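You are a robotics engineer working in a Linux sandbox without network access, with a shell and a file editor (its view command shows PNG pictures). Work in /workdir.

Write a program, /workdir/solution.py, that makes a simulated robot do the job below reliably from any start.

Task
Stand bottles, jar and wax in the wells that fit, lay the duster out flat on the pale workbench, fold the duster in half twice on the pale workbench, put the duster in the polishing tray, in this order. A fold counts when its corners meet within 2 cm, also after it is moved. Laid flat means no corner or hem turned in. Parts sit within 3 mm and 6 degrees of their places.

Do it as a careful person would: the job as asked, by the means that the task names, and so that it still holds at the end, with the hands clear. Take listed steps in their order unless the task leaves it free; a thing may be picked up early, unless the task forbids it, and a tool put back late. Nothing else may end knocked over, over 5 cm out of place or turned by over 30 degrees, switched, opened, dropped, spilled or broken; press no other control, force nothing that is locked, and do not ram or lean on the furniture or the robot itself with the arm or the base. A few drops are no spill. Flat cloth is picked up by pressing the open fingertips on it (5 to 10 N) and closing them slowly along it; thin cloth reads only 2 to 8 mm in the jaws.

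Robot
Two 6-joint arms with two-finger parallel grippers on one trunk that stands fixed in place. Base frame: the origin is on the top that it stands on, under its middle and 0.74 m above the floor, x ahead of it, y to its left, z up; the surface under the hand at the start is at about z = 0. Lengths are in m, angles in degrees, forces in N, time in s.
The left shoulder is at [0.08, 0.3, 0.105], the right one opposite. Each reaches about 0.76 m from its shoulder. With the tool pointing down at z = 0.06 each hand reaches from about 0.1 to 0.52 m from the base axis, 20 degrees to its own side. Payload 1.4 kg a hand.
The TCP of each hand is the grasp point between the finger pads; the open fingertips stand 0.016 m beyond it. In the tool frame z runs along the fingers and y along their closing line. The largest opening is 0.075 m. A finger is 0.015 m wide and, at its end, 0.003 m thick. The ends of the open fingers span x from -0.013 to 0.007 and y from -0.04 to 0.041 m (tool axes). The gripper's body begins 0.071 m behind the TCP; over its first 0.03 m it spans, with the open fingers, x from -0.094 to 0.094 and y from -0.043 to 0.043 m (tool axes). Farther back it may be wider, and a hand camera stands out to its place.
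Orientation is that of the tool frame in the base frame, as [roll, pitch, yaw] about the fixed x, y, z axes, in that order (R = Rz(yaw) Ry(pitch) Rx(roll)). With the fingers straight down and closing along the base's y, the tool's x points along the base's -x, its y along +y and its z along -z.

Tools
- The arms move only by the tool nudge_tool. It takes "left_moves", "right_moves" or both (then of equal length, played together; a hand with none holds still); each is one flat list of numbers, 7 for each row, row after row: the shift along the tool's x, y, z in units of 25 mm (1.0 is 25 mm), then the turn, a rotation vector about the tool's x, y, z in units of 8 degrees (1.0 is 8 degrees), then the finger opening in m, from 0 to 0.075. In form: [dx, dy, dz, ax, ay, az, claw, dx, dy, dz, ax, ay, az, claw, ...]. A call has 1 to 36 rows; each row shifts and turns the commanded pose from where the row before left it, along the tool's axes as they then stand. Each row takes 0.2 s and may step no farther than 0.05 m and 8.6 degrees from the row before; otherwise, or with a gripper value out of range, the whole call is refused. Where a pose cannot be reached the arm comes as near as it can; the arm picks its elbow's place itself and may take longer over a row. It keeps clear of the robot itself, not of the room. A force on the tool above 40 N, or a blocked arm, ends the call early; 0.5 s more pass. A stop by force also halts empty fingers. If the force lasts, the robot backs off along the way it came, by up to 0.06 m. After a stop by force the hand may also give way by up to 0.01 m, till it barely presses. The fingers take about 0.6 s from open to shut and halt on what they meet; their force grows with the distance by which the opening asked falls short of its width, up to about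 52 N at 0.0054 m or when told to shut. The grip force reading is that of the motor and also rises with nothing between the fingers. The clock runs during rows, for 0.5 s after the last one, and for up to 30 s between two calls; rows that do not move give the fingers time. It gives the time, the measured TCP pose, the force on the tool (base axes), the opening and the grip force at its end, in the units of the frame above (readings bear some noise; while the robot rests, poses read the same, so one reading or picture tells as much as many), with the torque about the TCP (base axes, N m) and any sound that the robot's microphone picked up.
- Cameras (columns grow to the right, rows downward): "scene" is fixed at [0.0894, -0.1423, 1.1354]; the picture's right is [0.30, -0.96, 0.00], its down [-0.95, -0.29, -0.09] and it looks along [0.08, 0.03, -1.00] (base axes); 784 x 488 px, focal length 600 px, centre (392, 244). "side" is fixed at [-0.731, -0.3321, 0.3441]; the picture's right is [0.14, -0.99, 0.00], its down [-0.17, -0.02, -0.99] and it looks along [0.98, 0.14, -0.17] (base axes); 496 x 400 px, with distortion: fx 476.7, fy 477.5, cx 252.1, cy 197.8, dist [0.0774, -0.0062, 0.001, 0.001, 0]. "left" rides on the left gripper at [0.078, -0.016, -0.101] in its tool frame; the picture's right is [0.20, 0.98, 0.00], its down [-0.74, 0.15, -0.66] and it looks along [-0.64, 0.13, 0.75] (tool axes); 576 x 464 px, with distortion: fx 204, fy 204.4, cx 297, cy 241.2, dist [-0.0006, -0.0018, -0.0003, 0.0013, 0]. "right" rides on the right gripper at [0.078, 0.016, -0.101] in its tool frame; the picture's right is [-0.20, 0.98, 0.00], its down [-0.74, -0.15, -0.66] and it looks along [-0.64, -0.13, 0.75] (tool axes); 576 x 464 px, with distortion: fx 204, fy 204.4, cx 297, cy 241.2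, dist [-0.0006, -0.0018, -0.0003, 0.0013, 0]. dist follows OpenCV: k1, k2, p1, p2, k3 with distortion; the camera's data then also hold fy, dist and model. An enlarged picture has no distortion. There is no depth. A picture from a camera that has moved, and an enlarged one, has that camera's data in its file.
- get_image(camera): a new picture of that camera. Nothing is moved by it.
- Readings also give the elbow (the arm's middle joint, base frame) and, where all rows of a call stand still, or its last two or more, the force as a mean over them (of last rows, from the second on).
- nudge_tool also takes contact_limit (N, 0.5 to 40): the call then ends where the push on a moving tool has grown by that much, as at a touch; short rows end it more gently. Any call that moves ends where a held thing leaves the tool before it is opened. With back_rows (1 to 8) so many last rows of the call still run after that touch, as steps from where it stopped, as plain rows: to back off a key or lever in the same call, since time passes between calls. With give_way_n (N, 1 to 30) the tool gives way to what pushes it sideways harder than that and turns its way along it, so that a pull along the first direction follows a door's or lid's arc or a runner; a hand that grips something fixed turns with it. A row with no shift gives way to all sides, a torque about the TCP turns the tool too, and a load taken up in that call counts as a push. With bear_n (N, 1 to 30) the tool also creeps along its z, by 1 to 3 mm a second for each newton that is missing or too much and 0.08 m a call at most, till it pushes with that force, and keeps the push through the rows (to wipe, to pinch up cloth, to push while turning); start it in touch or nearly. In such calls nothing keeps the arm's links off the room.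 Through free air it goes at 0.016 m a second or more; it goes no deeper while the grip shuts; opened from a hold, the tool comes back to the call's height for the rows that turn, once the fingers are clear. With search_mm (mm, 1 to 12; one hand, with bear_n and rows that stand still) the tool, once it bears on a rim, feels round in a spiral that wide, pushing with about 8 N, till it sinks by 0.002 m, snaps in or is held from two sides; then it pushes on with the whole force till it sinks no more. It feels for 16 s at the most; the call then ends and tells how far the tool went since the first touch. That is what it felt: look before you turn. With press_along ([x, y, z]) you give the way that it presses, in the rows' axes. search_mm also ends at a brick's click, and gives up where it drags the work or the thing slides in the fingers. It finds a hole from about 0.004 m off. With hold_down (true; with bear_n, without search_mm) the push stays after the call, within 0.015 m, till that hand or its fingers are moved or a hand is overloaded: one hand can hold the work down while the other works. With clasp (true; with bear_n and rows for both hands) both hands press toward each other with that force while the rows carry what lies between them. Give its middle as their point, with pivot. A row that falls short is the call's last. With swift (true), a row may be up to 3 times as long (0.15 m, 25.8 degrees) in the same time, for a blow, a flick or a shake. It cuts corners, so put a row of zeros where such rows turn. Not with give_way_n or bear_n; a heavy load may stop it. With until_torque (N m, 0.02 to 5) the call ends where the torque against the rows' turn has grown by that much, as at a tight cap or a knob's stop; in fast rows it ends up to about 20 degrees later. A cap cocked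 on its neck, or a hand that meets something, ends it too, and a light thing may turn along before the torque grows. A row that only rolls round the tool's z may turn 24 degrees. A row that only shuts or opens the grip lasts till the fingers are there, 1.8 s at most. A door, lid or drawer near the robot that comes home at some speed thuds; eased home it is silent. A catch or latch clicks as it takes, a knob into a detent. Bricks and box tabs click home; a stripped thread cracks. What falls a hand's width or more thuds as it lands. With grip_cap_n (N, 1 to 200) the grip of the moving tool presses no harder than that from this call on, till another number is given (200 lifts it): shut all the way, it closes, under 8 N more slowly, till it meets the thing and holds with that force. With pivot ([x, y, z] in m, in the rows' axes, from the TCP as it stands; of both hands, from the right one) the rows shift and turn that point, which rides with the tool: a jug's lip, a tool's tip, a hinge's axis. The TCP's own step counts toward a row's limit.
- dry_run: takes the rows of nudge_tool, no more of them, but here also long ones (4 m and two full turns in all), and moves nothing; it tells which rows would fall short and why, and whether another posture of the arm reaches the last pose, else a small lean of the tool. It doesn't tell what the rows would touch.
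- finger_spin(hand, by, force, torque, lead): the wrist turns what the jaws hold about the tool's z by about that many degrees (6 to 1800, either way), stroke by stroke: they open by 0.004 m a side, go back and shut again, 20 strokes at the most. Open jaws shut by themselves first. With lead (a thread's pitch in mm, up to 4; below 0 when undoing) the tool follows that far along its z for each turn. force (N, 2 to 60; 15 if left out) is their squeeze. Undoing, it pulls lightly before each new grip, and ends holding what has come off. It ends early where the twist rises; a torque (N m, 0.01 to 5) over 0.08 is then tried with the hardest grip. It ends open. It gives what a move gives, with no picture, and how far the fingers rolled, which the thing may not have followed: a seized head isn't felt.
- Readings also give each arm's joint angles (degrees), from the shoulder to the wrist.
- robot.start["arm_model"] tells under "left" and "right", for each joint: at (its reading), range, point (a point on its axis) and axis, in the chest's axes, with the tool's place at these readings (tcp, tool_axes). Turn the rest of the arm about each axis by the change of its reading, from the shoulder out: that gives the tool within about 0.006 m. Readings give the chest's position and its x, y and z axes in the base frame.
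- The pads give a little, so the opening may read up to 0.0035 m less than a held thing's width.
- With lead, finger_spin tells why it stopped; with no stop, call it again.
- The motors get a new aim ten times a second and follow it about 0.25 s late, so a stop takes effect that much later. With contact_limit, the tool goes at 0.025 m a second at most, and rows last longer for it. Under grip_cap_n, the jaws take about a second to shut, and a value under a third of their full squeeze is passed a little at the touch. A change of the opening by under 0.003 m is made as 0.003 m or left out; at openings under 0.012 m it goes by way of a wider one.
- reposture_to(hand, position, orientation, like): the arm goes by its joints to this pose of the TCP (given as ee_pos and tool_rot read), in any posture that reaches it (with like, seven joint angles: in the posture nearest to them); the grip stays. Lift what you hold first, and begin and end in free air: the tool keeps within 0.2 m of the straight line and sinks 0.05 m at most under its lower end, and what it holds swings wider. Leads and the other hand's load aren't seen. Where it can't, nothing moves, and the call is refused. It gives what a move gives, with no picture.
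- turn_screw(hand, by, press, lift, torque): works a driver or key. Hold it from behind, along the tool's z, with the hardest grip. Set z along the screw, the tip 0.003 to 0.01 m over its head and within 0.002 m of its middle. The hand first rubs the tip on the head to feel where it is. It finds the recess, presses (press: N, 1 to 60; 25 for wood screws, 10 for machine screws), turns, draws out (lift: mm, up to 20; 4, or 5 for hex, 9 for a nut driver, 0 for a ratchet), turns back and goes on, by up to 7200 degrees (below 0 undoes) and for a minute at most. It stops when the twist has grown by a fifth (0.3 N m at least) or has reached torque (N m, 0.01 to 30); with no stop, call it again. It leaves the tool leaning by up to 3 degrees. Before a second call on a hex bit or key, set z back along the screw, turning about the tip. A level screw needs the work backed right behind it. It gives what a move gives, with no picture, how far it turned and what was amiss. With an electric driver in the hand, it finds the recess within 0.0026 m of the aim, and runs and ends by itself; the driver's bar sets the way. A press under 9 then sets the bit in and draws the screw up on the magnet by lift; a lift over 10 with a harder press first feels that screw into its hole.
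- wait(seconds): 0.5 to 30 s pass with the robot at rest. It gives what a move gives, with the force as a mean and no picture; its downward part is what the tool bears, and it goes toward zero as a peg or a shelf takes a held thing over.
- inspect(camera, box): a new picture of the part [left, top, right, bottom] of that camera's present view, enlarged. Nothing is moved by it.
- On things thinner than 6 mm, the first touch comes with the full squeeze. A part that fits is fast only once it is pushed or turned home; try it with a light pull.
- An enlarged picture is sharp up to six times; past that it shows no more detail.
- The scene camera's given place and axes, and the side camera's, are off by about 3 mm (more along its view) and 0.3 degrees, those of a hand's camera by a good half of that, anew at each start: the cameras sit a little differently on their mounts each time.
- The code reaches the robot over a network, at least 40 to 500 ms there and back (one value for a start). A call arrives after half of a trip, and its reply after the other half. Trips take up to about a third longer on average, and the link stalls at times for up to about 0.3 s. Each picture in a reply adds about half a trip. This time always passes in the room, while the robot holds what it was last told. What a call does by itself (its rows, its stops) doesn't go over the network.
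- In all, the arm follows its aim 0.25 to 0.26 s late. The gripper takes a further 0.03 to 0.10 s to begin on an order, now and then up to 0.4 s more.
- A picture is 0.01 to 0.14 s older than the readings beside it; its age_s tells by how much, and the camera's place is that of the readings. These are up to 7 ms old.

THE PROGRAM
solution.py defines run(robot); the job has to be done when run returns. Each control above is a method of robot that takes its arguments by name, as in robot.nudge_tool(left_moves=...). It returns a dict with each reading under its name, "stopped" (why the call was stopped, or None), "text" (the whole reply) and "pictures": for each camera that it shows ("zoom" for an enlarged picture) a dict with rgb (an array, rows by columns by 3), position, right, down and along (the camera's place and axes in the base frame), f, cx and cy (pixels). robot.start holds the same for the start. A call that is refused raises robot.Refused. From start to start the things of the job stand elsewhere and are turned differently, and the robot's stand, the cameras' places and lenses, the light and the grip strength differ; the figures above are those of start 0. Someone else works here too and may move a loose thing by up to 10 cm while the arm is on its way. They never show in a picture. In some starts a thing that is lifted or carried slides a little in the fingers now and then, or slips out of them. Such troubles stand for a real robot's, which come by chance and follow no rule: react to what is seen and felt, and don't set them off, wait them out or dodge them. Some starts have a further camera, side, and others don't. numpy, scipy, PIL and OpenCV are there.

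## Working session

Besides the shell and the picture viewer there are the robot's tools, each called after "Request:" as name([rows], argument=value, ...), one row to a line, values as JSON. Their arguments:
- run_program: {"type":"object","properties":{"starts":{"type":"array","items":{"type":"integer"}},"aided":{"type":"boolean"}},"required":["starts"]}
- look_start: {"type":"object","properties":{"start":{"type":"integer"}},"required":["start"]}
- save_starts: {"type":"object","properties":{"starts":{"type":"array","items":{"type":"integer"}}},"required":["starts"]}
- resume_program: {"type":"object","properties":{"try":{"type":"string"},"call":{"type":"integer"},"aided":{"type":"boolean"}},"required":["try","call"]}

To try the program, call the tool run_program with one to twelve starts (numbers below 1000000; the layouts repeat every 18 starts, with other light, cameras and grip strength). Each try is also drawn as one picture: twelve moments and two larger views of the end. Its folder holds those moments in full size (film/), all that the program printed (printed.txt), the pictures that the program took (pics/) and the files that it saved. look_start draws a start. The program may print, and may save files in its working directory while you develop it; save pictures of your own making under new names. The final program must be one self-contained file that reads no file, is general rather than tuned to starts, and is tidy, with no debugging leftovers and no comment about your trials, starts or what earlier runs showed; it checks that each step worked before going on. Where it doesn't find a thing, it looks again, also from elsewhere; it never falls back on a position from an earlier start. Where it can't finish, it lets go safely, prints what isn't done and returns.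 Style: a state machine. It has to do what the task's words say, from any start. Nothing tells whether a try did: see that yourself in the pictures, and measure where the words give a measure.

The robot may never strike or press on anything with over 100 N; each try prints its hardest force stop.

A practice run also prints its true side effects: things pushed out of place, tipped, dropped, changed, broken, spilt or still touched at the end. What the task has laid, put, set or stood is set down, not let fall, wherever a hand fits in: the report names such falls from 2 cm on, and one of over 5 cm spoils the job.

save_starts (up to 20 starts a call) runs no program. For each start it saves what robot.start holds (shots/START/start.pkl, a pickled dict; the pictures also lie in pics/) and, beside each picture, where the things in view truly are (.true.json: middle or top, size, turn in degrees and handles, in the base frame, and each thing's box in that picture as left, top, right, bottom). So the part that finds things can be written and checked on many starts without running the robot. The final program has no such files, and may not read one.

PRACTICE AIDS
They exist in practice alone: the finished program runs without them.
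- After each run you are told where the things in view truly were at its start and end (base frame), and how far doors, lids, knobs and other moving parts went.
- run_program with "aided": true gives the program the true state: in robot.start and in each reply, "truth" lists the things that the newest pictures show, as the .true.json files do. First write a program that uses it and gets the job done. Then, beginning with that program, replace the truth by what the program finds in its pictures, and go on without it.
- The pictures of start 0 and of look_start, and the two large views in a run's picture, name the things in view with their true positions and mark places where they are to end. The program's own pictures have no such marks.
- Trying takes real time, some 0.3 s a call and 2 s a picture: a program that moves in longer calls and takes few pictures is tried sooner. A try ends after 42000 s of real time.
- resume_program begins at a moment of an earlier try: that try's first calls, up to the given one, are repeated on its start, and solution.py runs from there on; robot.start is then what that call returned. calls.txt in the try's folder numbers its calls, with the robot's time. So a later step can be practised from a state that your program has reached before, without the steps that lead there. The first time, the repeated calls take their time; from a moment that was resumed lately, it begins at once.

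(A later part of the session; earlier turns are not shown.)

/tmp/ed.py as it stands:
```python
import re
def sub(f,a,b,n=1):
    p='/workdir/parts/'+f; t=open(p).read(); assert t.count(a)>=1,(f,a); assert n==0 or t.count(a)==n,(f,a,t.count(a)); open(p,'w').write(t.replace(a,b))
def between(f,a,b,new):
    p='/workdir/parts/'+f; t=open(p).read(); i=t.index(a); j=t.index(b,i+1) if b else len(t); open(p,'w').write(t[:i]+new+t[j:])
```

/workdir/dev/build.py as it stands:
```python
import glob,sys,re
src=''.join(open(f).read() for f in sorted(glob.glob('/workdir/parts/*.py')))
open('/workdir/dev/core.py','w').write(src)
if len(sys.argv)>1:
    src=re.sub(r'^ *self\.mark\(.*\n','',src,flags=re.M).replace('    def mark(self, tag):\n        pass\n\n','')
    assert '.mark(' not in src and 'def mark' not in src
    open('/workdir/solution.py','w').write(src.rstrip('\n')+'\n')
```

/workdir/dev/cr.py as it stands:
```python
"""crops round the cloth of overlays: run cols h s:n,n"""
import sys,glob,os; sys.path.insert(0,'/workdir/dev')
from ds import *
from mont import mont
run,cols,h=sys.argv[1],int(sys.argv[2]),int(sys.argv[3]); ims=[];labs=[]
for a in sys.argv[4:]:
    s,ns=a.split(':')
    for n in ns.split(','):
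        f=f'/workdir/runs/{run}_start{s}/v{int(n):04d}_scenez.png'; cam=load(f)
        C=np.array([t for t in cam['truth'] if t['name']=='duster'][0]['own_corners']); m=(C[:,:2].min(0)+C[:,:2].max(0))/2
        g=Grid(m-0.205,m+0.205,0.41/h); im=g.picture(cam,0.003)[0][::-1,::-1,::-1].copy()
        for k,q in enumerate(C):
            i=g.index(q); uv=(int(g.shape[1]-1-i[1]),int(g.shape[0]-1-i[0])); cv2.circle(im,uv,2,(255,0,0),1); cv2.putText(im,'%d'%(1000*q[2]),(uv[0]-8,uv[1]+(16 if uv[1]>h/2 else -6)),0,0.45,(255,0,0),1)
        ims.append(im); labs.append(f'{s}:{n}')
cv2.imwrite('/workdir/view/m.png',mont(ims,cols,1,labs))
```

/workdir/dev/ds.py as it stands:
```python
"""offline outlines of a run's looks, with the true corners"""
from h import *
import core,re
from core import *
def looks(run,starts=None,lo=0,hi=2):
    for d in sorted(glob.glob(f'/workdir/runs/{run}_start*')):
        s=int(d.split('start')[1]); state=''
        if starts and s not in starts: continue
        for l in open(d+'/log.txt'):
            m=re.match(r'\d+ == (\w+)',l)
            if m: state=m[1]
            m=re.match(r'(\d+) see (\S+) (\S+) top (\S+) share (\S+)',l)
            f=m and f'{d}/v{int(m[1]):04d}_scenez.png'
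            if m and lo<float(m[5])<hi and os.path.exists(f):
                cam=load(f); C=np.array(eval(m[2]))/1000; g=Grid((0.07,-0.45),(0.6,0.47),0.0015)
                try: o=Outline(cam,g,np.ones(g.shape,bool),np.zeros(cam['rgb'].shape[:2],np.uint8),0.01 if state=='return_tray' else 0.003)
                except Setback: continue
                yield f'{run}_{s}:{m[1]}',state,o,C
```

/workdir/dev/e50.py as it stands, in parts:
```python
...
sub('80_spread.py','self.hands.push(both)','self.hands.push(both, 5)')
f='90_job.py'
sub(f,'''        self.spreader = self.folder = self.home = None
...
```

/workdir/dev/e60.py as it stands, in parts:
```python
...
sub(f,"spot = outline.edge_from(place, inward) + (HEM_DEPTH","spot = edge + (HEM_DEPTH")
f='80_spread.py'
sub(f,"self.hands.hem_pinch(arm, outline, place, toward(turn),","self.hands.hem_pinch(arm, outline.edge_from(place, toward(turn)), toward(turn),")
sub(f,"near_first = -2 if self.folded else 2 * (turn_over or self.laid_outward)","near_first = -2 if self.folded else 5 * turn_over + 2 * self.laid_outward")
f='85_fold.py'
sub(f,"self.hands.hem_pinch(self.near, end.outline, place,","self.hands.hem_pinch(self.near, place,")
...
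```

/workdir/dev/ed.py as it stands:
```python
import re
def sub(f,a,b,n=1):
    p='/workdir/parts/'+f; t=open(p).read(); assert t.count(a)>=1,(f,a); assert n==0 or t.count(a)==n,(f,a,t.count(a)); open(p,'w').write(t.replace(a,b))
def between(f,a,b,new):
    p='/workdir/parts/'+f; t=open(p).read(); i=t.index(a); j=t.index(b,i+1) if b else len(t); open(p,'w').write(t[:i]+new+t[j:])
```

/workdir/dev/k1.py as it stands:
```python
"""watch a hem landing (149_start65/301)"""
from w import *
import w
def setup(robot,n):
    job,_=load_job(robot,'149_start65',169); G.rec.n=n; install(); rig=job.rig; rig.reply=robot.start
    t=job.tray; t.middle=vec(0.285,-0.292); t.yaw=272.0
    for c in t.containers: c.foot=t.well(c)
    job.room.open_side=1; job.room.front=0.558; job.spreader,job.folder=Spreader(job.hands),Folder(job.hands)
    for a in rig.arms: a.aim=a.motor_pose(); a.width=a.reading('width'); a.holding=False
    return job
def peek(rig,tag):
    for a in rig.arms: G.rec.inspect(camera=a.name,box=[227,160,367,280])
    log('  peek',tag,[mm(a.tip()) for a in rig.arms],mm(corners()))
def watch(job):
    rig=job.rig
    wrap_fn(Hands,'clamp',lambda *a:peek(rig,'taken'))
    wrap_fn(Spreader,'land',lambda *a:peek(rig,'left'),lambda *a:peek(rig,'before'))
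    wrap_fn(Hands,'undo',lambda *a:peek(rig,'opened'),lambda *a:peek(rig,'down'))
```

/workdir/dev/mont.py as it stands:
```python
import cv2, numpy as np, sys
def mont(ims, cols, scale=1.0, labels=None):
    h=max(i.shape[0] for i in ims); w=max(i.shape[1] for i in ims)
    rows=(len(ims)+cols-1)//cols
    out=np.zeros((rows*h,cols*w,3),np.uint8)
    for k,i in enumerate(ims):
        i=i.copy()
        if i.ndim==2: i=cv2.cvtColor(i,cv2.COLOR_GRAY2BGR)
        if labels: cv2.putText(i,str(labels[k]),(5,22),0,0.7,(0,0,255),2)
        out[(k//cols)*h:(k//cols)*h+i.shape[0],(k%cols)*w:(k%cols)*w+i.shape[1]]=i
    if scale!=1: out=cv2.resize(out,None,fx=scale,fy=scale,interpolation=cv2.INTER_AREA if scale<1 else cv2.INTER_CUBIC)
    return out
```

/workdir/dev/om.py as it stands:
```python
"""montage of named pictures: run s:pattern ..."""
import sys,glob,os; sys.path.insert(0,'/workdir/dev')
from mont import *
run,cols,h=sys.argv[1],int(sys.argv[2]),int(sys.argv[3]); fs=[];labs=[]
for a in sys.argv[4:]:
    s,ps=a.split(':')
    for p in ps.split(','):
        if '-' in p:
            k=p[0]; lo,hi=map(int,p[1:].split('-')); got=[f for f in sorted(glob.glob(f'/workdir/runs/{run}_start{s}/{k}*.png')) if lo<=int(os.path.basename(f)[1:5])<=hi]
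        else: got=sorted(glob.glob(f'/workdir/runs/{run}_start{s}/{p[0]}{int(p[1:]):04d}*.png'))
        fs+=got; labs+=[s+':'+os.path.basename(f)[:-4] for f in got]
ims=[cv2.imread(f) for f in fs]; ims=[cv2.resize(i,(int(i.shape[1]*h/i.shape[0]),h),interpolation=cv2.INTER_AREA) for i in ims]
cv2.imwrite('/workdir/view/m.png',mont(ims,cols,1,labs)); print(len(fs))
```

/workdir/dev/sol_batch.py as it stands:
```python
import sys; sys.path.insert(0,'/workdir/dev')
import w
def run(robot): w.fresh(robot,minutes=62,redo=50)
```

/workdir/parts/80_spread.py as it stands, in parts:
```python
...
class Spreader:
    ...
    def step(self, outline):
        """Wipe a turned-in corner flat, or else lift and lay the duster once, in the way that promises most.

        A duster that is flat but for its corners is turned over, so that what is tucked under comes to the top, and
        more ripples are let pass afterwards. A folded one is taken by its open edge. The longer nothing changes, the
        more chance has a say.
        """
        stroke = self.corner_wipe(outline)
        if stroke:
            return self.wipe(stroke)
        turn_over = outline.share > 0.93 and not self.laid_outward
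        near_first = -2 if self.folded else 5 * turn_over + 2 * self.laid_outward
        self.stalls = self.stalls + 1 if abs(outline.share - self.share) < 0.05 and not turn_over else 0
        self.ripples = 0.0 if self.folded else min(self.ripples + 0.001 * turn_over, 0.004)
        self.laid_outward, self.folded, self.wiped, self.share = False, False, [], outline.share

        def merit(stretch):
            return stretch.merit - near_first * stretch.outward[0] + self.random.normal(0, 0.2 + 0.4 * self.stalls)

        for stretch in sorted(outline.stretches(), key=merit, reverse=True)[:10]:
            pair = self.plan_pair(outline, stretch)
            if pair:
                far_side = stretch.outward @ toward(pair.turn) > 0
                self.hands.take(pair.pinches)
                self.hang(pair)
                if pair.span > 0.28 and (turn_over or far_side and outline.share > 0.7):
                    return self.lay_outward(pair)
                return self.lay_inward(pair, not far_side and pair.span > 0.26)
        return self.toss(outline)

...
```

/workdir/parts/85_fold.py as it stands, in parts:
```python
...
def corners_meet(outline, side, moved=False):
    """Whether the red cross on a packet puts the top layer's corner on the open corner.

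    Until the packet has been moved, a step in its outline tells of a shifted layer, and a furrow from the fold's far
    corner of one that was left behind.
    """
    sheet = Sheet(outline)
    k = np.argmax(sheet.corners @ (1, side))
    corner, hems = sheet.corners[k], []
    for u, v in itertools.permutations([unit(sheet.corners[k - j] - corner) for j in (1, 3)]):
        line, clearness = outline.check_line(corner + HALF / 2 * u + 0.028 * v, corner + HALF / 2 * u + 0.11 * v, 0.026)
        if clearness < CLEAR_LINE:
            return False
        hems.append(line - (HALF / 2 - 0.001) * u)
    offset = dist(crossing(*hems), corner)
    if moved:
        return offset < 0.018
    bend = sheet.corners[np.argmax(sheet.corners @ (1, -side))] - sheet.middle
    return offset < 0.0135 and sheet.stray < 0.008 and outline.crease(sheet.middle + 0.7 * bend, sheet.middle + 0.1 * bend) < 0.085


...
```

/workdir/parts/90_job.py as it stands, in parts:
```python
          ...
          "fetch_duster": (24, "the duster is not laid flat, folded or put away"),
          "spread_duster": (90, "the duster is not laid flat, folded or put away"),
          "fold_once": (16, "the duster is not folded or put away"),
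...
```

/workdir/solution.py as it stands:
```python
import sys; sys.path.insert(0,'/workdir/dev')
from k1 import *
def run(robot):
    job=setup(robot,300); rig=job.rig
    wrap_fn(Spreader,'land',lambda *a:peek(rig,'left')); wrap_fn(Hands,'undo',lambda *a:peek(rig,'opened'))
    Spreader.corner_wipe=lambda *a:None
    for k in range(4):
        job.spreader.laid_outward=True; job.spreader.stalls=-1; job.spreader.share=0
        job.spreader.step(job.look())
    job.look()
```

```bash
cd /workdir && dev/py dev/cr.py 149 4 400 67:495,525,859,889 68:438,469 65:389,408
```

```text
(no output)
```

View /workdir/view/m.png

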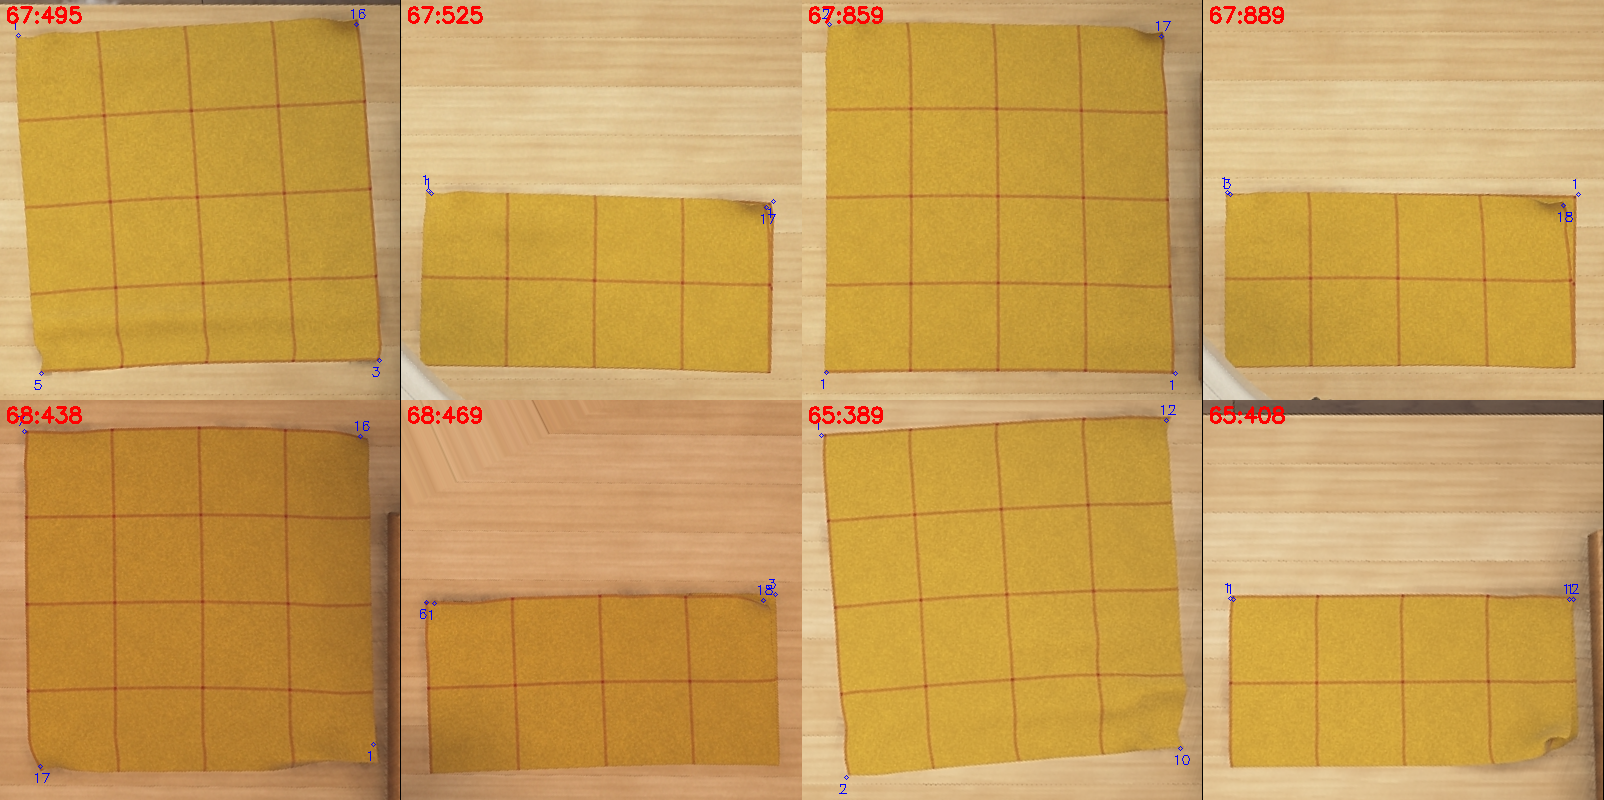

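```bash
cd /workdir/dev && cat > e61.py <<'EOF'
from ed import *
sub('80_spread.py',"self.ripples + 0.001 * turn_over","self.ripples + 0.0005 * turn_over")
sub('85_fold.py',"offset < 0.0135 and sheet.stray < 0.008 ","offset < 0.016 and sheet.stray < 0.0087 ")
sub('90_job.py','"spread_duster": (90,','"spread_duster": (120,')
EOF
python3 e61.py; cd ..; python3 dev/build.py; python3 dev/om.py 149 6 250 58:363,386,410,433,456,478 55:415,437,490,531,552,575,599,633,654,679,712,732 69:531,552,572,594,620,667
```

```text
Traceback (most recent call last):
  File "/workdir/dev/om.py", line 13, in <module>
    cv2.imwrite('/workdir/view/m.png',mont(ims,cols,1,labs)); print(len(fs))
                                      ~~~~^^^^^^^^^^^^^^^^^
  File "/workdir/dev/mont.py", line 3, in mont
    h=max(i.shape[0] for i in ims); w=max(i.shape[1] for i in ims)
ValueError: max() iterable argument is empty
```

View /workdir/view/m.png

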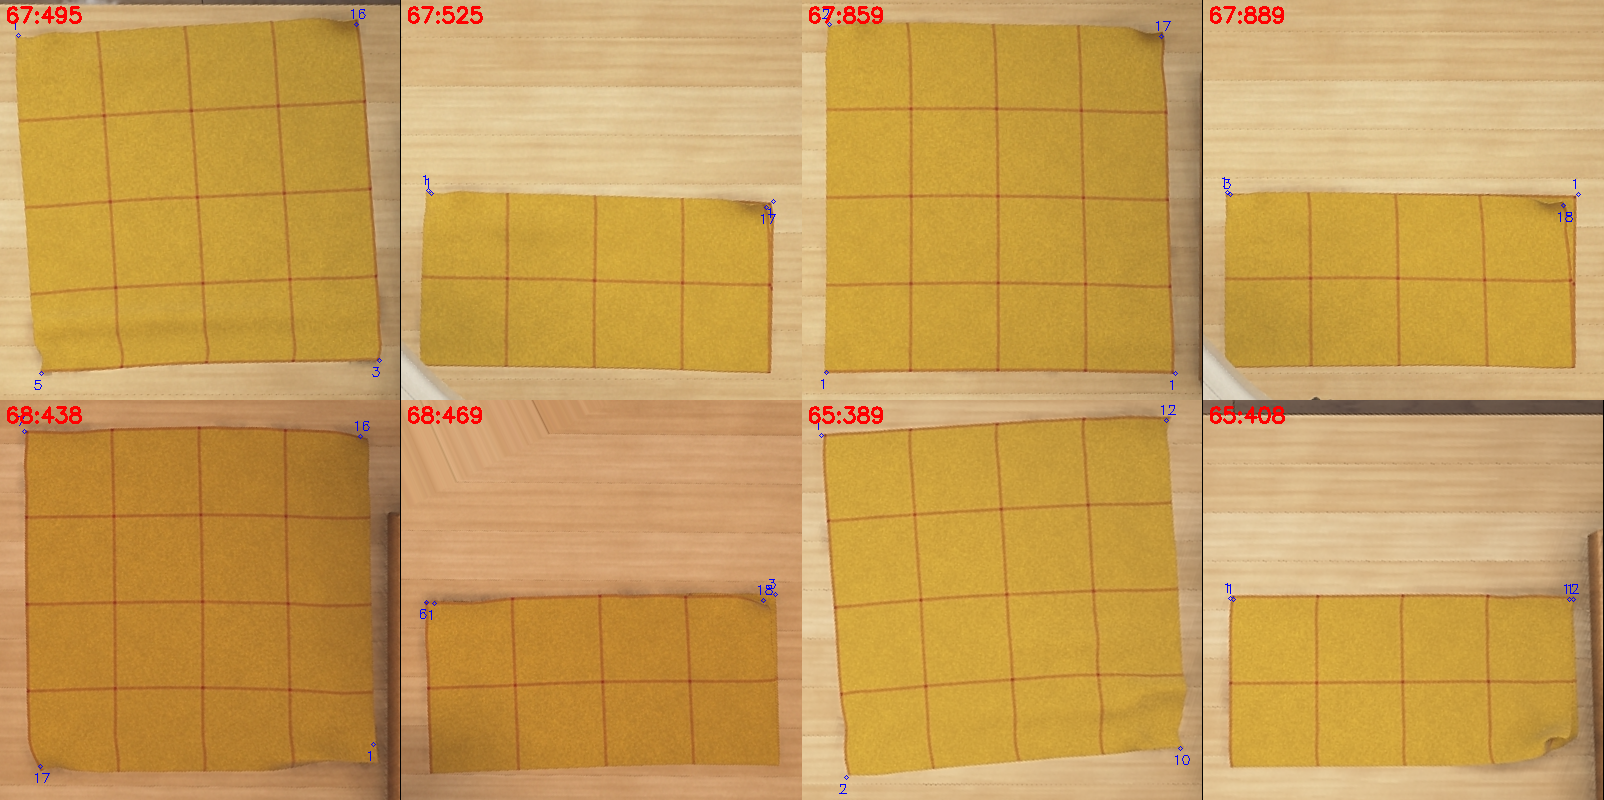

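```bash
cd /workdir; python3 dev/om.py 149 6 230 58:o363,o386,o410,o433,o456,o478 55:o415,o437,o490,o531,o552,o575,o599,o633,o654,o679,o712,o732 69:o531,o552,o572,o594,o620,o667
```

```text
24
```

View /workdir/view/m.png

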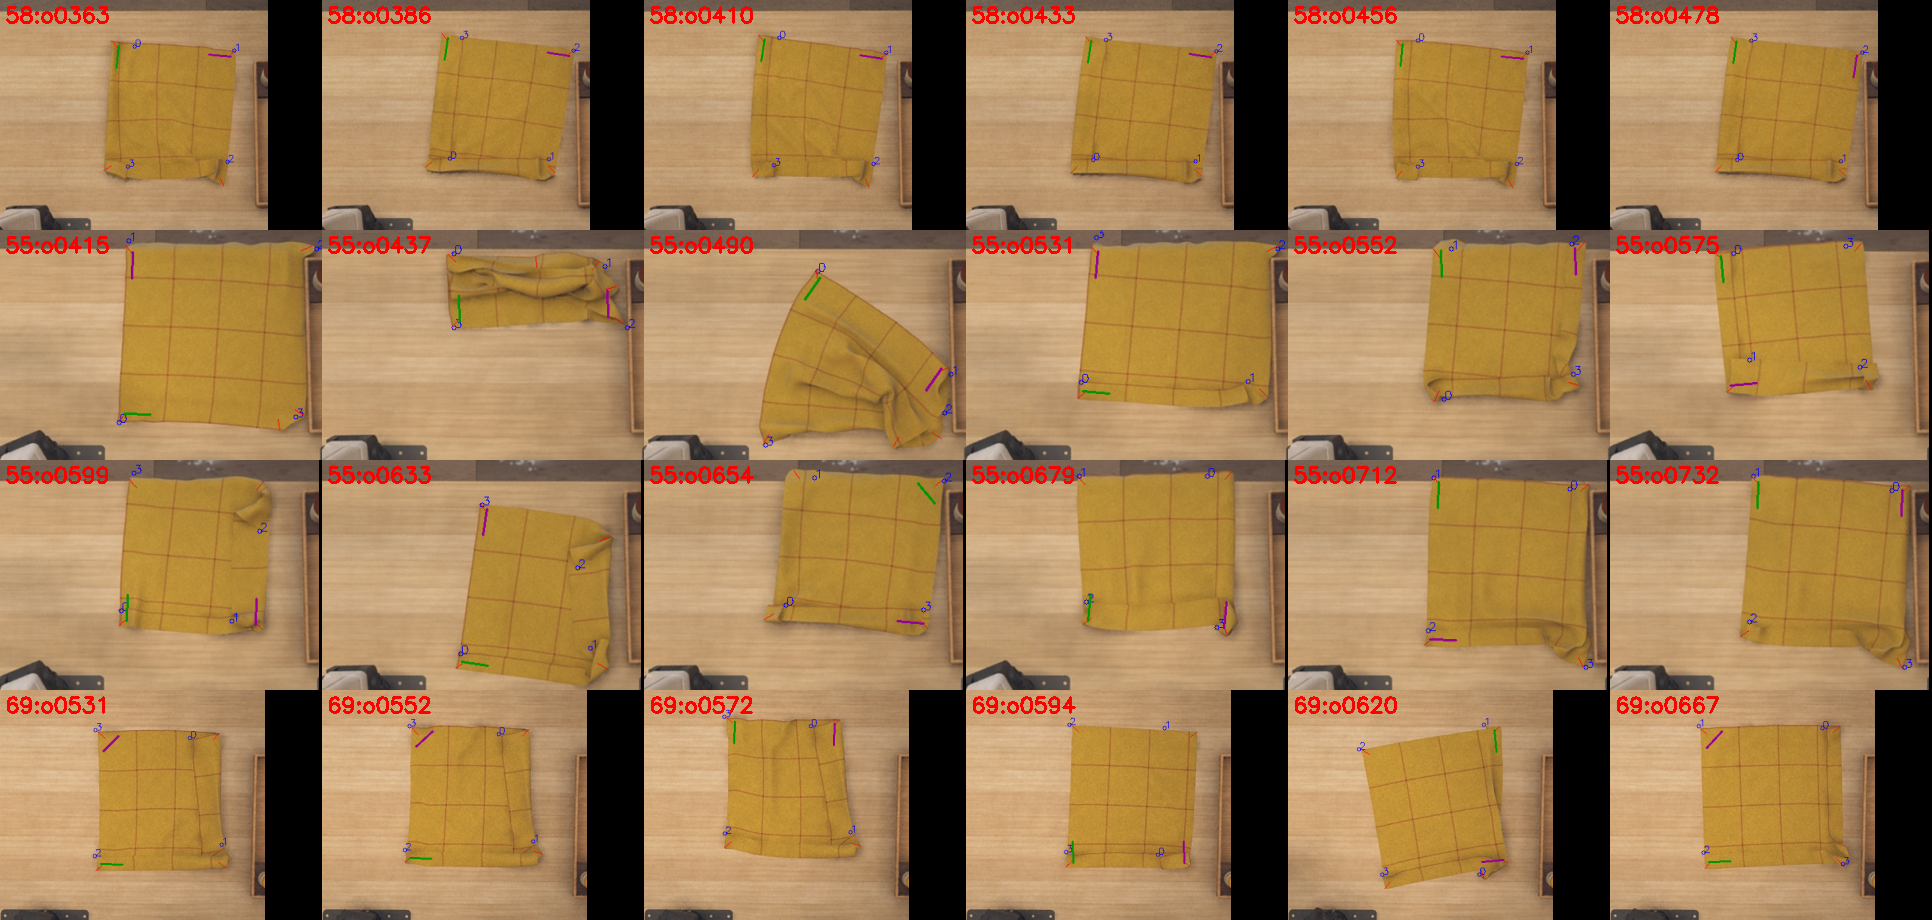

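```bash
cd /workdir; python3 dev/build.py; sed -i 's/minutes=62,redo=50/minutes=60,redo=0/' dev/sol_batch.py; cp dev/sol_batch.py solution.py; grep -n "hem_pinch(" parts/*.py | cut -c1-150; df -h /workdir | tail -1
```

```text
parts/70_hands.py:65:    def hem_pinch(arm, edge, inward, yaw, layers):
parts/80_spread.py:63:                pinches.append(self.hands.hem_pinch(arm, outline.edge_from(place, toward(turn)), toward(turn), turn - 90 * arm.s
parts/85_fold.py:196:    def hem_pinch(self, end, place):
parts/85_fold.py:197:        return self.hands.hem_pinch(self.near, place, end.inward, end.yaw, 2)
parts/85_fold.py:357:        self.come_over(self.hem_pinch(end, end.inner + HEM_INSET * end.along))
parts/85_fold.py:360:        hem = self.hem_pinch(end, inner + HEM_INSET * end.along)
parts/85_fold.py:423:        hem = self.hem_pinch(fold, fold.outline.edge_from(fold.inner + 0.018 * fold.along, fold.inward))
/dev/vda        252G   16G   66G  19% /
```

Request:
run_program(starts=[72,73,74,77,78,79,80,81,83,84,85,86], aided=true)

```text
start 72: the program ran to its end; ended at 1191 s after 632 calls; force stops 1, the hardest at 40 N; side effects: none; picture: runs/152_start72/film.png
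truly, at the start (base frame, m): polishing tray middle [0.227, -0.056, 0.014], turned 86.0 degrees; shellac bottle middle [0.216, 0.0, 0.054], turned 86.0 degrees; oil bottle middle [0.318, -0.113, 0.046], turned 86.0 degrees; pumice jar middle [0.315, -0.017, 0.034], turned 86.0 degrees; wax stick middle [0.219, -0.101, 0.044], turned 86.0 degrees; duster middle [0.281, -0.543, 0.02], its own corners [[0.243, -0.427, 0.001], [0.34, -0.489, 0.001], [0.264, -0.643, 0.001], [0.31, -0.592, 0.065]], 23% lying open; pale workbench top [0.34, -0.345, 0.0], turned 90.0 degrees; polishing tray top [0.263, -0.059, 0.006], turned 86.0 degrees
truly, at the end (base frame, m): polishing tray middle [0.285, 0.284, 0.014], turned 91.0 degrees; shellac bottle middle [0.17, 0.196, 0.054], turned 71.0 degrees; oil bottle middle [0.169, 0.251, 0.046], turned 109.0 degrees; pumice jar middle [0.167, 0.311, 0.034], turned 4.0 degrees; wax stick middle [0.167, 0.37, 0.044], turned 74.0 degrees; duster middle [0.316, -0.151, 0.003], its own corners [[0.414, -0.222, 0.007], [0.405, -0.23, 0.001], [0.403, -0.226, 0.001], [0.381, -0.203, 0.004]], 27% lying open; pale workbench top [0.34, -0.345, 0.0], turned 90.0 degrees; polishing tray top [0.321, 0.285, 0.006], turned 91.0 degrees

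start 73: the program ran to its end; ended at 1160 s after 589 calls; force stops 0; side effects: none; picture: runs/152_start73/film.png
truly, at the start (base frame, m): polishing tray middle [0.242, -0.007, 0.014], turned -164.0 degrees; shellac bottle middle [0.193, -0.037, 0.054], turned -164.0 degrees; oil bottle middle [0.263, 0.098, 0.046], turned -164.0 degrees; pumice jar middle [0.175, 0.061, 0.034], turned -164.0 degrees; wax stick middle [0.286, 0.0, 0.044], turned -164.0 degrees; duster middle [0.223, 0.576, 0.02], its own corners [[0.174, 0.469, 0.001], [0.145, 0.593, 0.001], [0.358, 0.639, 0.002], [0.277, 0.607, 0.062]], 25% lying open; pale workbench top [0.06, 0.345, 0.0], turned -90.0 degrees; polishing tray top [0.232, 0.027, 0.006], turned -164.0 degrees
truly, at the end (base frame, m): polishing tray middle [0.28, -0.286, 0.014], turned -88.0 degrees; shellac bottle middle [0.394, -0.197, 0.054], turned -87.0 degrees; oil bottle middle [0.396, -0.252, 0.046], turned -114.0 degrees; pumice jar middle [0.398, -0.312, 0.034], turned -94.0 degrees; wax stick middle [0.401, -0.371, 0.044], turned -97.0 degrees; duster middle [0.315, 0.021, 0.0], its own corners [[0.484, -0.153, -0.01], [0.475, 0.18, 0.007], [0.201, 0.195, 0.011], [0.202, -0.153, 0.002]], 91% lying open; pale workbench top [0.06, 0.345, 0.0], turned -90.0 degrees; polishing tray top [0.244, -0.287, 0.006], turned -88.0 degrees; thumb nut middle [0.015, 0.115, -0.315], turned 90.0 degrees; thumb nut middle [0.015, 0.175, -0.315], turned 90.0 degrees; thumb nut middle [0.015, 0.055, -0.315], turned 90.0 degrees; thumb nut middle [0.015, -0.005, -0.315], turned 90.0 degrees; felt pad middle [-0.01, -0.21, -0.314], turned 90.0 degrees
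spread_duster: a pinch took no cloth

start 74: the program ran to its end; ended at 1474 s after 706 calls; force stops 0; side effects: none; picture: runs/152_start74/film.png
truly, at the start (base frame, m): polishing tray middle [0.345, 0.061, 0.014], turned 158.0 degrees; shellac bottle middle [0.289, 0.067, 0.054], turned 158.0 degrees; oil bottle middle [0.427, 0.131, 0.046], turned 158.0 degrees; pumice jar middle [0.335, 0.157, 0.034], turned 158.0 degrees; wax stick middle [0.385, 0.04, 0.044], turned 158.0 degrees; duster middle [0.304, 0.62, 0.022], its own corners [[0.247, 0.5, 0.001], [0.229, 0.632, 0.001], [0.359, 0.69, 0.001], [0.407, 0.646, 0.056]], 25% lying open; polishing tray top [0.359, 0.095, 0.006], turned 158.0 degrees
truly, at the end (base frame, m): polishing tray middle [0.343, 0.06, 0.014], turned 158.0 degrees; shellac bottle middle [0.376, -0.08, 0.054], turned 131.0 degrees; oil bottle middle [0.326, -0.059, 0.046], turned 144.0 degrees; pumice jar middle [0.27, -0.036, 0.034], turned 149.0 degrees; wax stick middle [0.215, -0.014, 0.044], turned 166.0 degrees; duster middle [0.349, 0.095, 0.009], its own corners [[0.323, 0.21, 0.007], [0.325, 0.208, 0.014], [0.315, 0.208, 0.012], [0.311, 0.2, 0.019]], 26% lying open; pale workbench top [0.16, 0.345, 0.0], turned -90.0 degrees; polishing tray top [0.357, 0.094, 0.006], turned 158.0 degrees

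start 77: the program ran to its end; ended at 990 s after 478 calls; force stops 0; side effects: none; picture: runs/152_start77/film.png
truly, at the start (base frame, m): polishing tray middle [0.342, -0.052, 0.014], turned 177.0 degrees; shellac bottle middle [0.287, -0.064, 0.054], turned 177.0 degrees; oil bottle middle [0.397, 0.041, 0.046], turned 177.0 degrees; pumice jar middle [0.301, 0.035, 0.034], turned 177.0 degrees; wax stick middle [0.387, -0.059, 0.044], turned 177.0 degrees; duster middle [0.132, 0.553, 0.02], its own corners [[0.182, 0.432, 0.001], [0.074, 0.513, 0.001], [0.16, 0.686, 0.022], [0.083, 0.605, 0.042]], 22% lying open; pale workbench top [0.11, 0.295, 0.0], turned -90.0 degrees; polishing tray top [0.344, -0.016, 0.006], turned 177.0 degrees; yellow plug middle [0.335, 0.703, 0.007], turned 90.0 degrees
truly, at the end (base frame, m): polishing tray middle [0.341, -0.056, 0.014], turned 176.0 degrees; shellac bottle middle [0.417, -0.178, 0.054], turned 174.0 degrees; oil bottle middle [0.362, -0.175, 0.046], turned 156.0 degrees; pumice jar middle [0.302, -0.171, 0.034], turned 175.0 degrees; wax stick middle [0.243, -0.166, 0.044], turned 150.0 degrees; duster middle [0.338, -0.018, 0.009], its own corners [[0.267, 0.073, 0.009], [0.266, 0.072, 0.008], [0.269, 0.075, 0.014], [0.264, 0.076, 0.011]], 26% lying open; pale workbench top [0.11, 0.295, 0.0], turned -90.0 degrees; polishing tray top [0.343, -0.02, 0.006], turned 176.0 degrees

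start 78: the program ran to its end; ended at 1157 s after 549 calls; force stops 0; side effects: none; picture: runs/152_start78/film.png
truly, at the start (base frame, m): polishing tray middle [0.365, -0.103, 0.014], turned 77.0 degrees; shellac bottle middle [0.363, -0.046, 0.054], turned 77.0 degrees; oil bottle middle [0.446, -0.173, 0.046], turned 77.0 degrees; pumice jar middle [0.458, -0.078, 0.034], turned 77.0 degrees; wax stick middle [0.35, -0.145, 0.044], turned 77.0 degrees; duster middle [0.23, 0.628, 0.024], its own corners [[0.275, 0.529, 0.001], [0.164, 0.594, 0.005], [0.222, 0.714, 0.027], [0.201, 0.671, 0.034]], 19% lying open; pale workbench top [0.16, 0.345, 0.0], turned -90.0 degrees; polishing tray top [0.4, -0.111, 0.006], turned 77.0 degrees
truly, at the end (base frame, m): polishing tray middle [0.363, -0.105, 0.014], turned 78.0 degrees; shellac bottle middle [0.232, -0.164, 0.054], turned 74.0 degrees; oil bottle middle [0.243, -0.111, 0.046], turned 121.0 degrees; pumice jar middle [0.255, -0.052, 0.034], turned 77.0 degrees; wax stick middle [0.266, 0.007, 0.044], turned 83.0 degrees; duster middle [0.395, -0.116, 0.009], its own corners [[0.499, -0.059, 0.008], [0.497, -0.059, 0.007], [0.499, -0.061, 0.015], [0.501, -0.058, 0.009]], 27% lying open; pale workbench top [0.16, 0.345, 0.0], turned -90.0 degrees; polishing tray top [0.398, -0.112, 0.006], turned 78.0 degrees
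stand_containers: the shellac bottle is not in the fingers
stand_containers: the shellac bottle slid in the fingers
stand_containers: the pumice jar is not in the fingers
stand_containers: the pumice jar slid in the fingers
spread_duster: a pinch took no cloth

start 79: the program ran to its end; ended at 1116 s after 603 calls; force stops 0; side effects: none; picture: runs/152_start79/film.png
truly, at the start (base frame, m): polishing tray middle [0.379, -0.026, 0.014], turned -93.0 degrees; shellac bottle middle [0.391, -0.082, 0.054], turned -93.0 degrees; oil bottle middle [0.287, 0.028, 0.046], turned -93.0 degrees; pumice jar middle [0.292, -0.067, 0.034], turned -93.0 degrees; wax stick middle [0.386, 0.019, 0.044], turned -93.0 degrees; duster middle [0.313, 0.556, 0.023], its own corners [[0.363, 0.456, 0.001], [0.258, 0.538, 0.006], [0.25, 0.647, 0.049], [0.256, 0.535, 0.06]], 19% lying open; pale workbench top [0.21, 0.295, 0.0], turned -90.0 degrees; polishing tray top [0.343, -0.024, 0.006], turned -93.0 degrees; yellow plug middle [0.435, 0.703, 0.007], turned 90.0 degrees
truly, at the end (base frame, m): polishing tray middle [0.375, -0.026, 0.014], turned -94.0 degrees; shellac bottle middle [0.498, 0.051, 0.054], turned -80.0 degrees; oil bottle middle [0.494, -0.004, 0.046], turned -95.0 degrees; pumice jar middle [0.489, -0.063, 0.034], turned -90.0 degrees; wax stick middle [0.485, -0.122, 0.044], turned -86.0 degrees; duster middle [0.346, -0.014, 0.009], its own corners [[0.44, 0.056, 0.007], [0.437, 0.057, 0.012], [0.441, 0.055, 0.011], [0.437, 0.051, 0.01]], 26% lying open; pale workbench top [0.21, 0.295, 0.0], turned -90.0 degrees; polishing tray top [0.339, -0.024, 0.006], turned -94.0 degrees
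spread_duster: a pinch took no cloth
spread_duster: a pinch took no cloth
spread_duster: a pinch took no cloth
spread_duster: a pinch took no cloth

start 80: the program ran to its end; ended at 995 s after 523 calls; force stops 0; side effects: none; picture: runs/152_start80/film.png
truly, at the start (base frame, m): polishing tray middle [0.322, 0.097, 0.014], turned -117.0 degrees; shellac bottle middle [0.311, 0.041, 0.054], turned -117.0 degrees; oil bottle middle [0.259, 0.184, 0.046], turned -117.0 degrees; pumice jar middle [0.226, 0.095, 0.034], turned -117.0 degrees; wax stick middle [0.347, 0.135, 0.044], turned -117.0 degrees; duster middle [0.328, 0.651, 0.022], its own corners [[0.31, 0.525, 0.001], [0.247, 0.637, 0.001], [0.338, 0.711, 0.001], [0.434, 0.707, 0.001]], 26% lying open; polishing tray top [0.29, 0.113, 0.006], turned -117.0 degrees
truly, at the end (base frame, m): polishing tray middle [0.317, 0.1, 0.014], turned -117.0 degrees; shellac bottle middle [0.459, 0.122, 0.054], turned -128.0 degrees; oil bottle middle [0.434, 0.073, 0.046], turned -172.0 degrees; pumice jar middle [0.407, 0.02, 0.034], turned -119.0 degrees; wax stick middle [0.38, -0.033, 0.044], turned -130.0 degrees; duster middle [0.282, 0.115, 0.01], its own corners [[0.399, 0.143, 0.007], [0.402, 0.143, 0.008], [0.396, 0.13, 0.009], [0.389, 0.142, 0.009]], 25% lying open; pale workbench top [0.16, 0.345, 0.0], turned -90.0 degrees; polishing tray top [0.285, 0.117, 0.006], turned -117.0 degrees
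spread_duster: a pinch took no cloth

start 81: the program ran to its end; ended at 1191 s after 639 calls; force stops 0; side effects: none; picture: runs/152_start81/film.png
truly, at the start (base frame, m): polishing tray middle [0.243, -0.012, 0.014], turned 29.0 degrees; shellac bottle middle [0.284, 0.028, 0.054], turned 29.0 degrees; oil bottle middle [0.244, -0.119, 0.046], turned 29.0 degrees; pumice jar middle [0.323, -0.065, 0.034], turned 29.0 degrees; wax stick middle [0.201, -0.029, 0.044], turned 29.0 degrees; duster middle [0.294, 0.571, 0.017], its own corners [[0.241, 0.458, 0.001], [0.215, 0.587, 0.001], [0.411, 0.645, 0.001], [0.406, 0.59, 0.001]], 27% lying open; pale workbench top [0.16, 0.345, 0.0], turned -90.0 degrees; polishing tray top [0.26, -0.043, 0.006], turned 29.0 degrees
truly, at the end (base frame, m): polishing tray middle [0.282, -0.205, 0.014], turned 50.0 degrees; shellac bottle middle [0.139, -0.195, 0.054], turned 39.0 degrees; oil bottle middle [0.174, -0.152, 0.046], turned 39.0 degrees; pumice jar middle [0.212, -0.105, 0.034], turned 39.0 degrees; wax stick middle [0.251, -0.062, 0.044], turned 62.0 degrees; duster middle [0.294, 0.571, 0.017], its own corners [[0.241, 0.458, 0.001], [0.215, 0.587, 0.001], [0.411, 0.645, 0.001], [0.406, 0.59, 0.001]], 27% lying open; pale workbench top [0.16, 0.345, 0.0], turned -90.0 degrees; polishing tray top [0.31, -0.228, 0.006], turned 50.0 degrees
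stand_containers: the pumice jar slid in the fingers
park_tray: the tray is not to be seen
park_tray: the tray is not to be seen
park_tray: the tray is not to be seen
park_tray: the tray is not to be seen
park_tray: the tray is not to be seen
park_tray: the tray is not to be seen
park_tray: the tray is not to be seen
park_tray: the tray is not to be seen
park_tray: the tray is not to be seen
park_tray: the tray is not to be seen
Not finished: the duster is not laid flat, folded or put away

start 83: the program ran to its end; ended at 1185 s after 557 calls; force stops 0; side effects: none; picture: runs/152_start83/film.png
truly, at the start (base frame, m): polishing tray middle [0.284, 0.064, 0.014], turned -107.0 degrees; shellac bottle middle [0.282, 0.007, 0.054], turned -107.0 degrees; oil bottle middle [0.208, 0.14, 0.046], turned -107.0 degrees; pumice jar middle [0.19, 0.046, 0.034], turned -107.0 degrees; wax stick middle [0.302, 0.106, 0.044], turned -107.0 degrees; duster middle [0.179, 0.561, 0.021], its own corners [[0.237, 0.445, 0.001], [0.134, 0.538, 0.001], [0.219, 0.629, 0.026], [0.163, 0.622, 0.055]], 21% lying open; pale workbench top [0.16, 0.295, 0.0], turned -90.0 degrees; polishing tray top [0.249, 0.075, 0.006], turned -107.0 degrees; yellow plug middle [0.385, 0.703, 0.007], turned 90.0 degrees
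truly, at the end (base frame, m): polishing tray middle [0.288, -0.296, 0.014], turned -88.0 degrees; shellac bottle middle [0.403, -0.208, 0.054], turned -64.0 degrees; oil bottle middle [0.404, -0.262, 0.046], turned -71.0 degrees; pumice jar middle [0.406, -0.322, 0.034], turned -81.0 degrees; wax stick middle [0.408, -0.382, 0.044], turned -82.0 degrees; duster middle [0.305, 0.06, 0.004], its own corners [[0.186, -0.113, 0.001], [0.261, 0.173, 0.001], [0.397, 0.273, 0.005], [0.508, -0.06, 0.001]], 73% lying open; pale workbench top [0.16, 0.295, 0.0], turned -90.0 degrees; polishing tray top [0.252, -0.297, 0.006], turned -88.0 degrees
spread_duster: a pinch took no cloth

start 84: the program ran to its end; ended at 1119 s after 542 calls; force stops 0; side effects: none; picture: runs/152_start84/film.png
truly, at the start (base frame, m): polishing tray middle [0.242, -0.015, 0.014], turned 0.0 degrees; shellac bottle middle [0.297, 0.0, 0.054], turned 0.0 degrees; oil bottle middle [0.192, -0.11, 0.046], turned 0.0 degrees; pumice jar middle [0.287, -0.1, 0.034], turned 0.0 degrees; wax stick middle [0.197, -0.01, 0.044], turned 0.0 degrees; duster middle [0.27, -0.635, 0.028], its own corners [[0.221, -0.529, 0.001], [0.327, -0.607, 0.001], [0.314, -0.7, 0.039], [0.323, -0.667, 0.064]], 19% lying open; pale workbench top [0.34, -0.345, 0.0], turned 90.0 degrees; polishing tray top [0.242, -0.051, 0.006], turned 0.0 degrees
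truly, at the end (base frame, m): polishing tray middle [0.288, 0.292, 0.014], turned 90.0 degrees; shellac bottle middle [0.17, 0.208, 0.054], turned 98.0 degrees; oil bottle middle [0.17, 0.262, 0.046], turned 132.0 degrees; pumice jar middle [0.17, 0.323, 0.034], turned 92.0 degrees; wax stick middle [0.171, 0.381, 0.044], turned 85.0 degrees; duster middle [0.274, -0.014, 0.003], its own corners [[0.364, -0.091, 0.001], [0.369, -0.08, 0.009], [0.368, -0.079, 0.01], [0.361, -0.084, 0.001]], 27% lying open; pale workbench top [0.34, -0.345, 0.0], turned 90.0 degrees; polishing tray top [0.324, 0.292, 0.006], turned 90.0 degrees

start 85: the program ran to its end; ended at 1248 s after 637 calls; force stops 3, the hardest at 54 N; side effects: none; picture: runs/152_start85/film.png
truly, at the start (base frame, m): polishing tray middle [0.319, -0.051, 0.014], turned -93.0 degrees; shellac bottle middle [0.332, -0.107, 0.054], turned -93.0 degrees; oil bottle middle [0.227, 0.003, 0.046], turned -93.0 degrees; pumice jar middle [0.232, -0.092, 0.034], turned -93.0 degrees; wax stick middle [0.327, -0.007, 0.044], turned -93.0 degrees; duster middle [0.276, 0.694, 0.048], its own corners [[0.322, 0.587, 0.001], [0.221, 0.667, 0.001], [0.313, 0.812, 0.096], [0.267, 0.699, 0.119]], 21% lying open; pale workbench top [0.16, 0.395, 0.0], turned -90.0 degrees; polishing tray top [0.283, -0.05, 0.006], turned -93.0 degrees
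truly, at the end (base frame, m): polishing tray middle [0.272, -0.303, 0.014], turned -91.0 degrees; shellac bottle middle [0.391, -0.222, 0.054], turned -79.0 degrees; oil bottle middle [0.39, -0.277, 0.046], turned -83.0 degrees; pumice jar middle [0.387, -0.336, 0.034], turned -78.0 degrees; wax stick middle [0.387, -0.396, 0.044], turned -64.0 degrees; duster middle [0.449, 0.031, 0.005], its own corners [[0.323, -0.14, 0.012], [0.515, -0.136, 0.007], [0.554, 0.147, 0.001], [0.304, 0.132, 0.001]], 59% lying open; pale workbench top [0.16, 0.395, 0.0], turned -90.0 degrees; polishing tray top [0.236, -0.302, 0.006], turned -91.0 degrees
stand_containers: the wax stick did not go into its well
fetch_duster: the fingers met something on their way down
fold_again: the corner's two layers did not stand up
fold_again: the corner's two layers did not stand up
fold_again: the corner's two layers did not stand up
fold_again: the corner's two layers did not stand up
fold_again: the corner's two layers did not stand up

start 86: the program ran to its end; ended at 1445 s after 704 calls; force stops 0; side effects: none; picture: runs/152_start86/film.png
truly, at the start (base frame, m): polishing tray middle [0.325, 0.06, 0.014], turned 117.0 degrees; shellac bottle middle [0.286, 0.103, 0.054], turned 117.0 degrees; oil bottle middle [0.432, 0.059, 0.046], turned 117.0 degrees; pumice jar middle [0.38, 0.139, 0.034], turned 117.0 degrees; wax stick middle [0.34, 0.018, 0.044], turned 117.0 degrees; duster middle [0.353, 0.472, 0.019], its own corners [[0.313, 0.364, 0.001], [0.284, 0.489, 0.001], [0.496, 0.539, 0.001], [0.442, 0.469, 0.003]], 26% lying open; pale workbench top [0.21, 0.295, 0.0], turned -90.0 degrees; polishing tray top [0.357, 0.077, 0.006], turned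 117.0 degrees; yellow plug middle [0.435, 0.703, 0.007], turned 90.0 degrees
truly, at the end (base frame, m): polishing tray middle [0.325, 0.057, 0.014], turned 117.0 degrees; shellac bottle middle [0.258, -0.071, 0.054], turned 114.0 degrees; oil bottle middle [0.234, -0.022, 0.046], turned 122.0 degrees; pumice jar middle [0.207, 0.032, 0.034], turned 118.0 degrees; wax stick middle [0.181, 0.085, 0.044], turned 98.0 degrees; duster middle [0.354, 0.071, 0.008], its own corners [[0.404, 0.175, 0.014], [0.403, 0.175, 0.009], [0.408, 0.179, 0.007], [0.407, 0.173, 0.007]], 26% lying open; pale workbench top [0.21, 0.295, 0.0], turned -90.0 degrees; polishing tray top [0.358, 0.073, 0.006], turned 117.0 degrees
```

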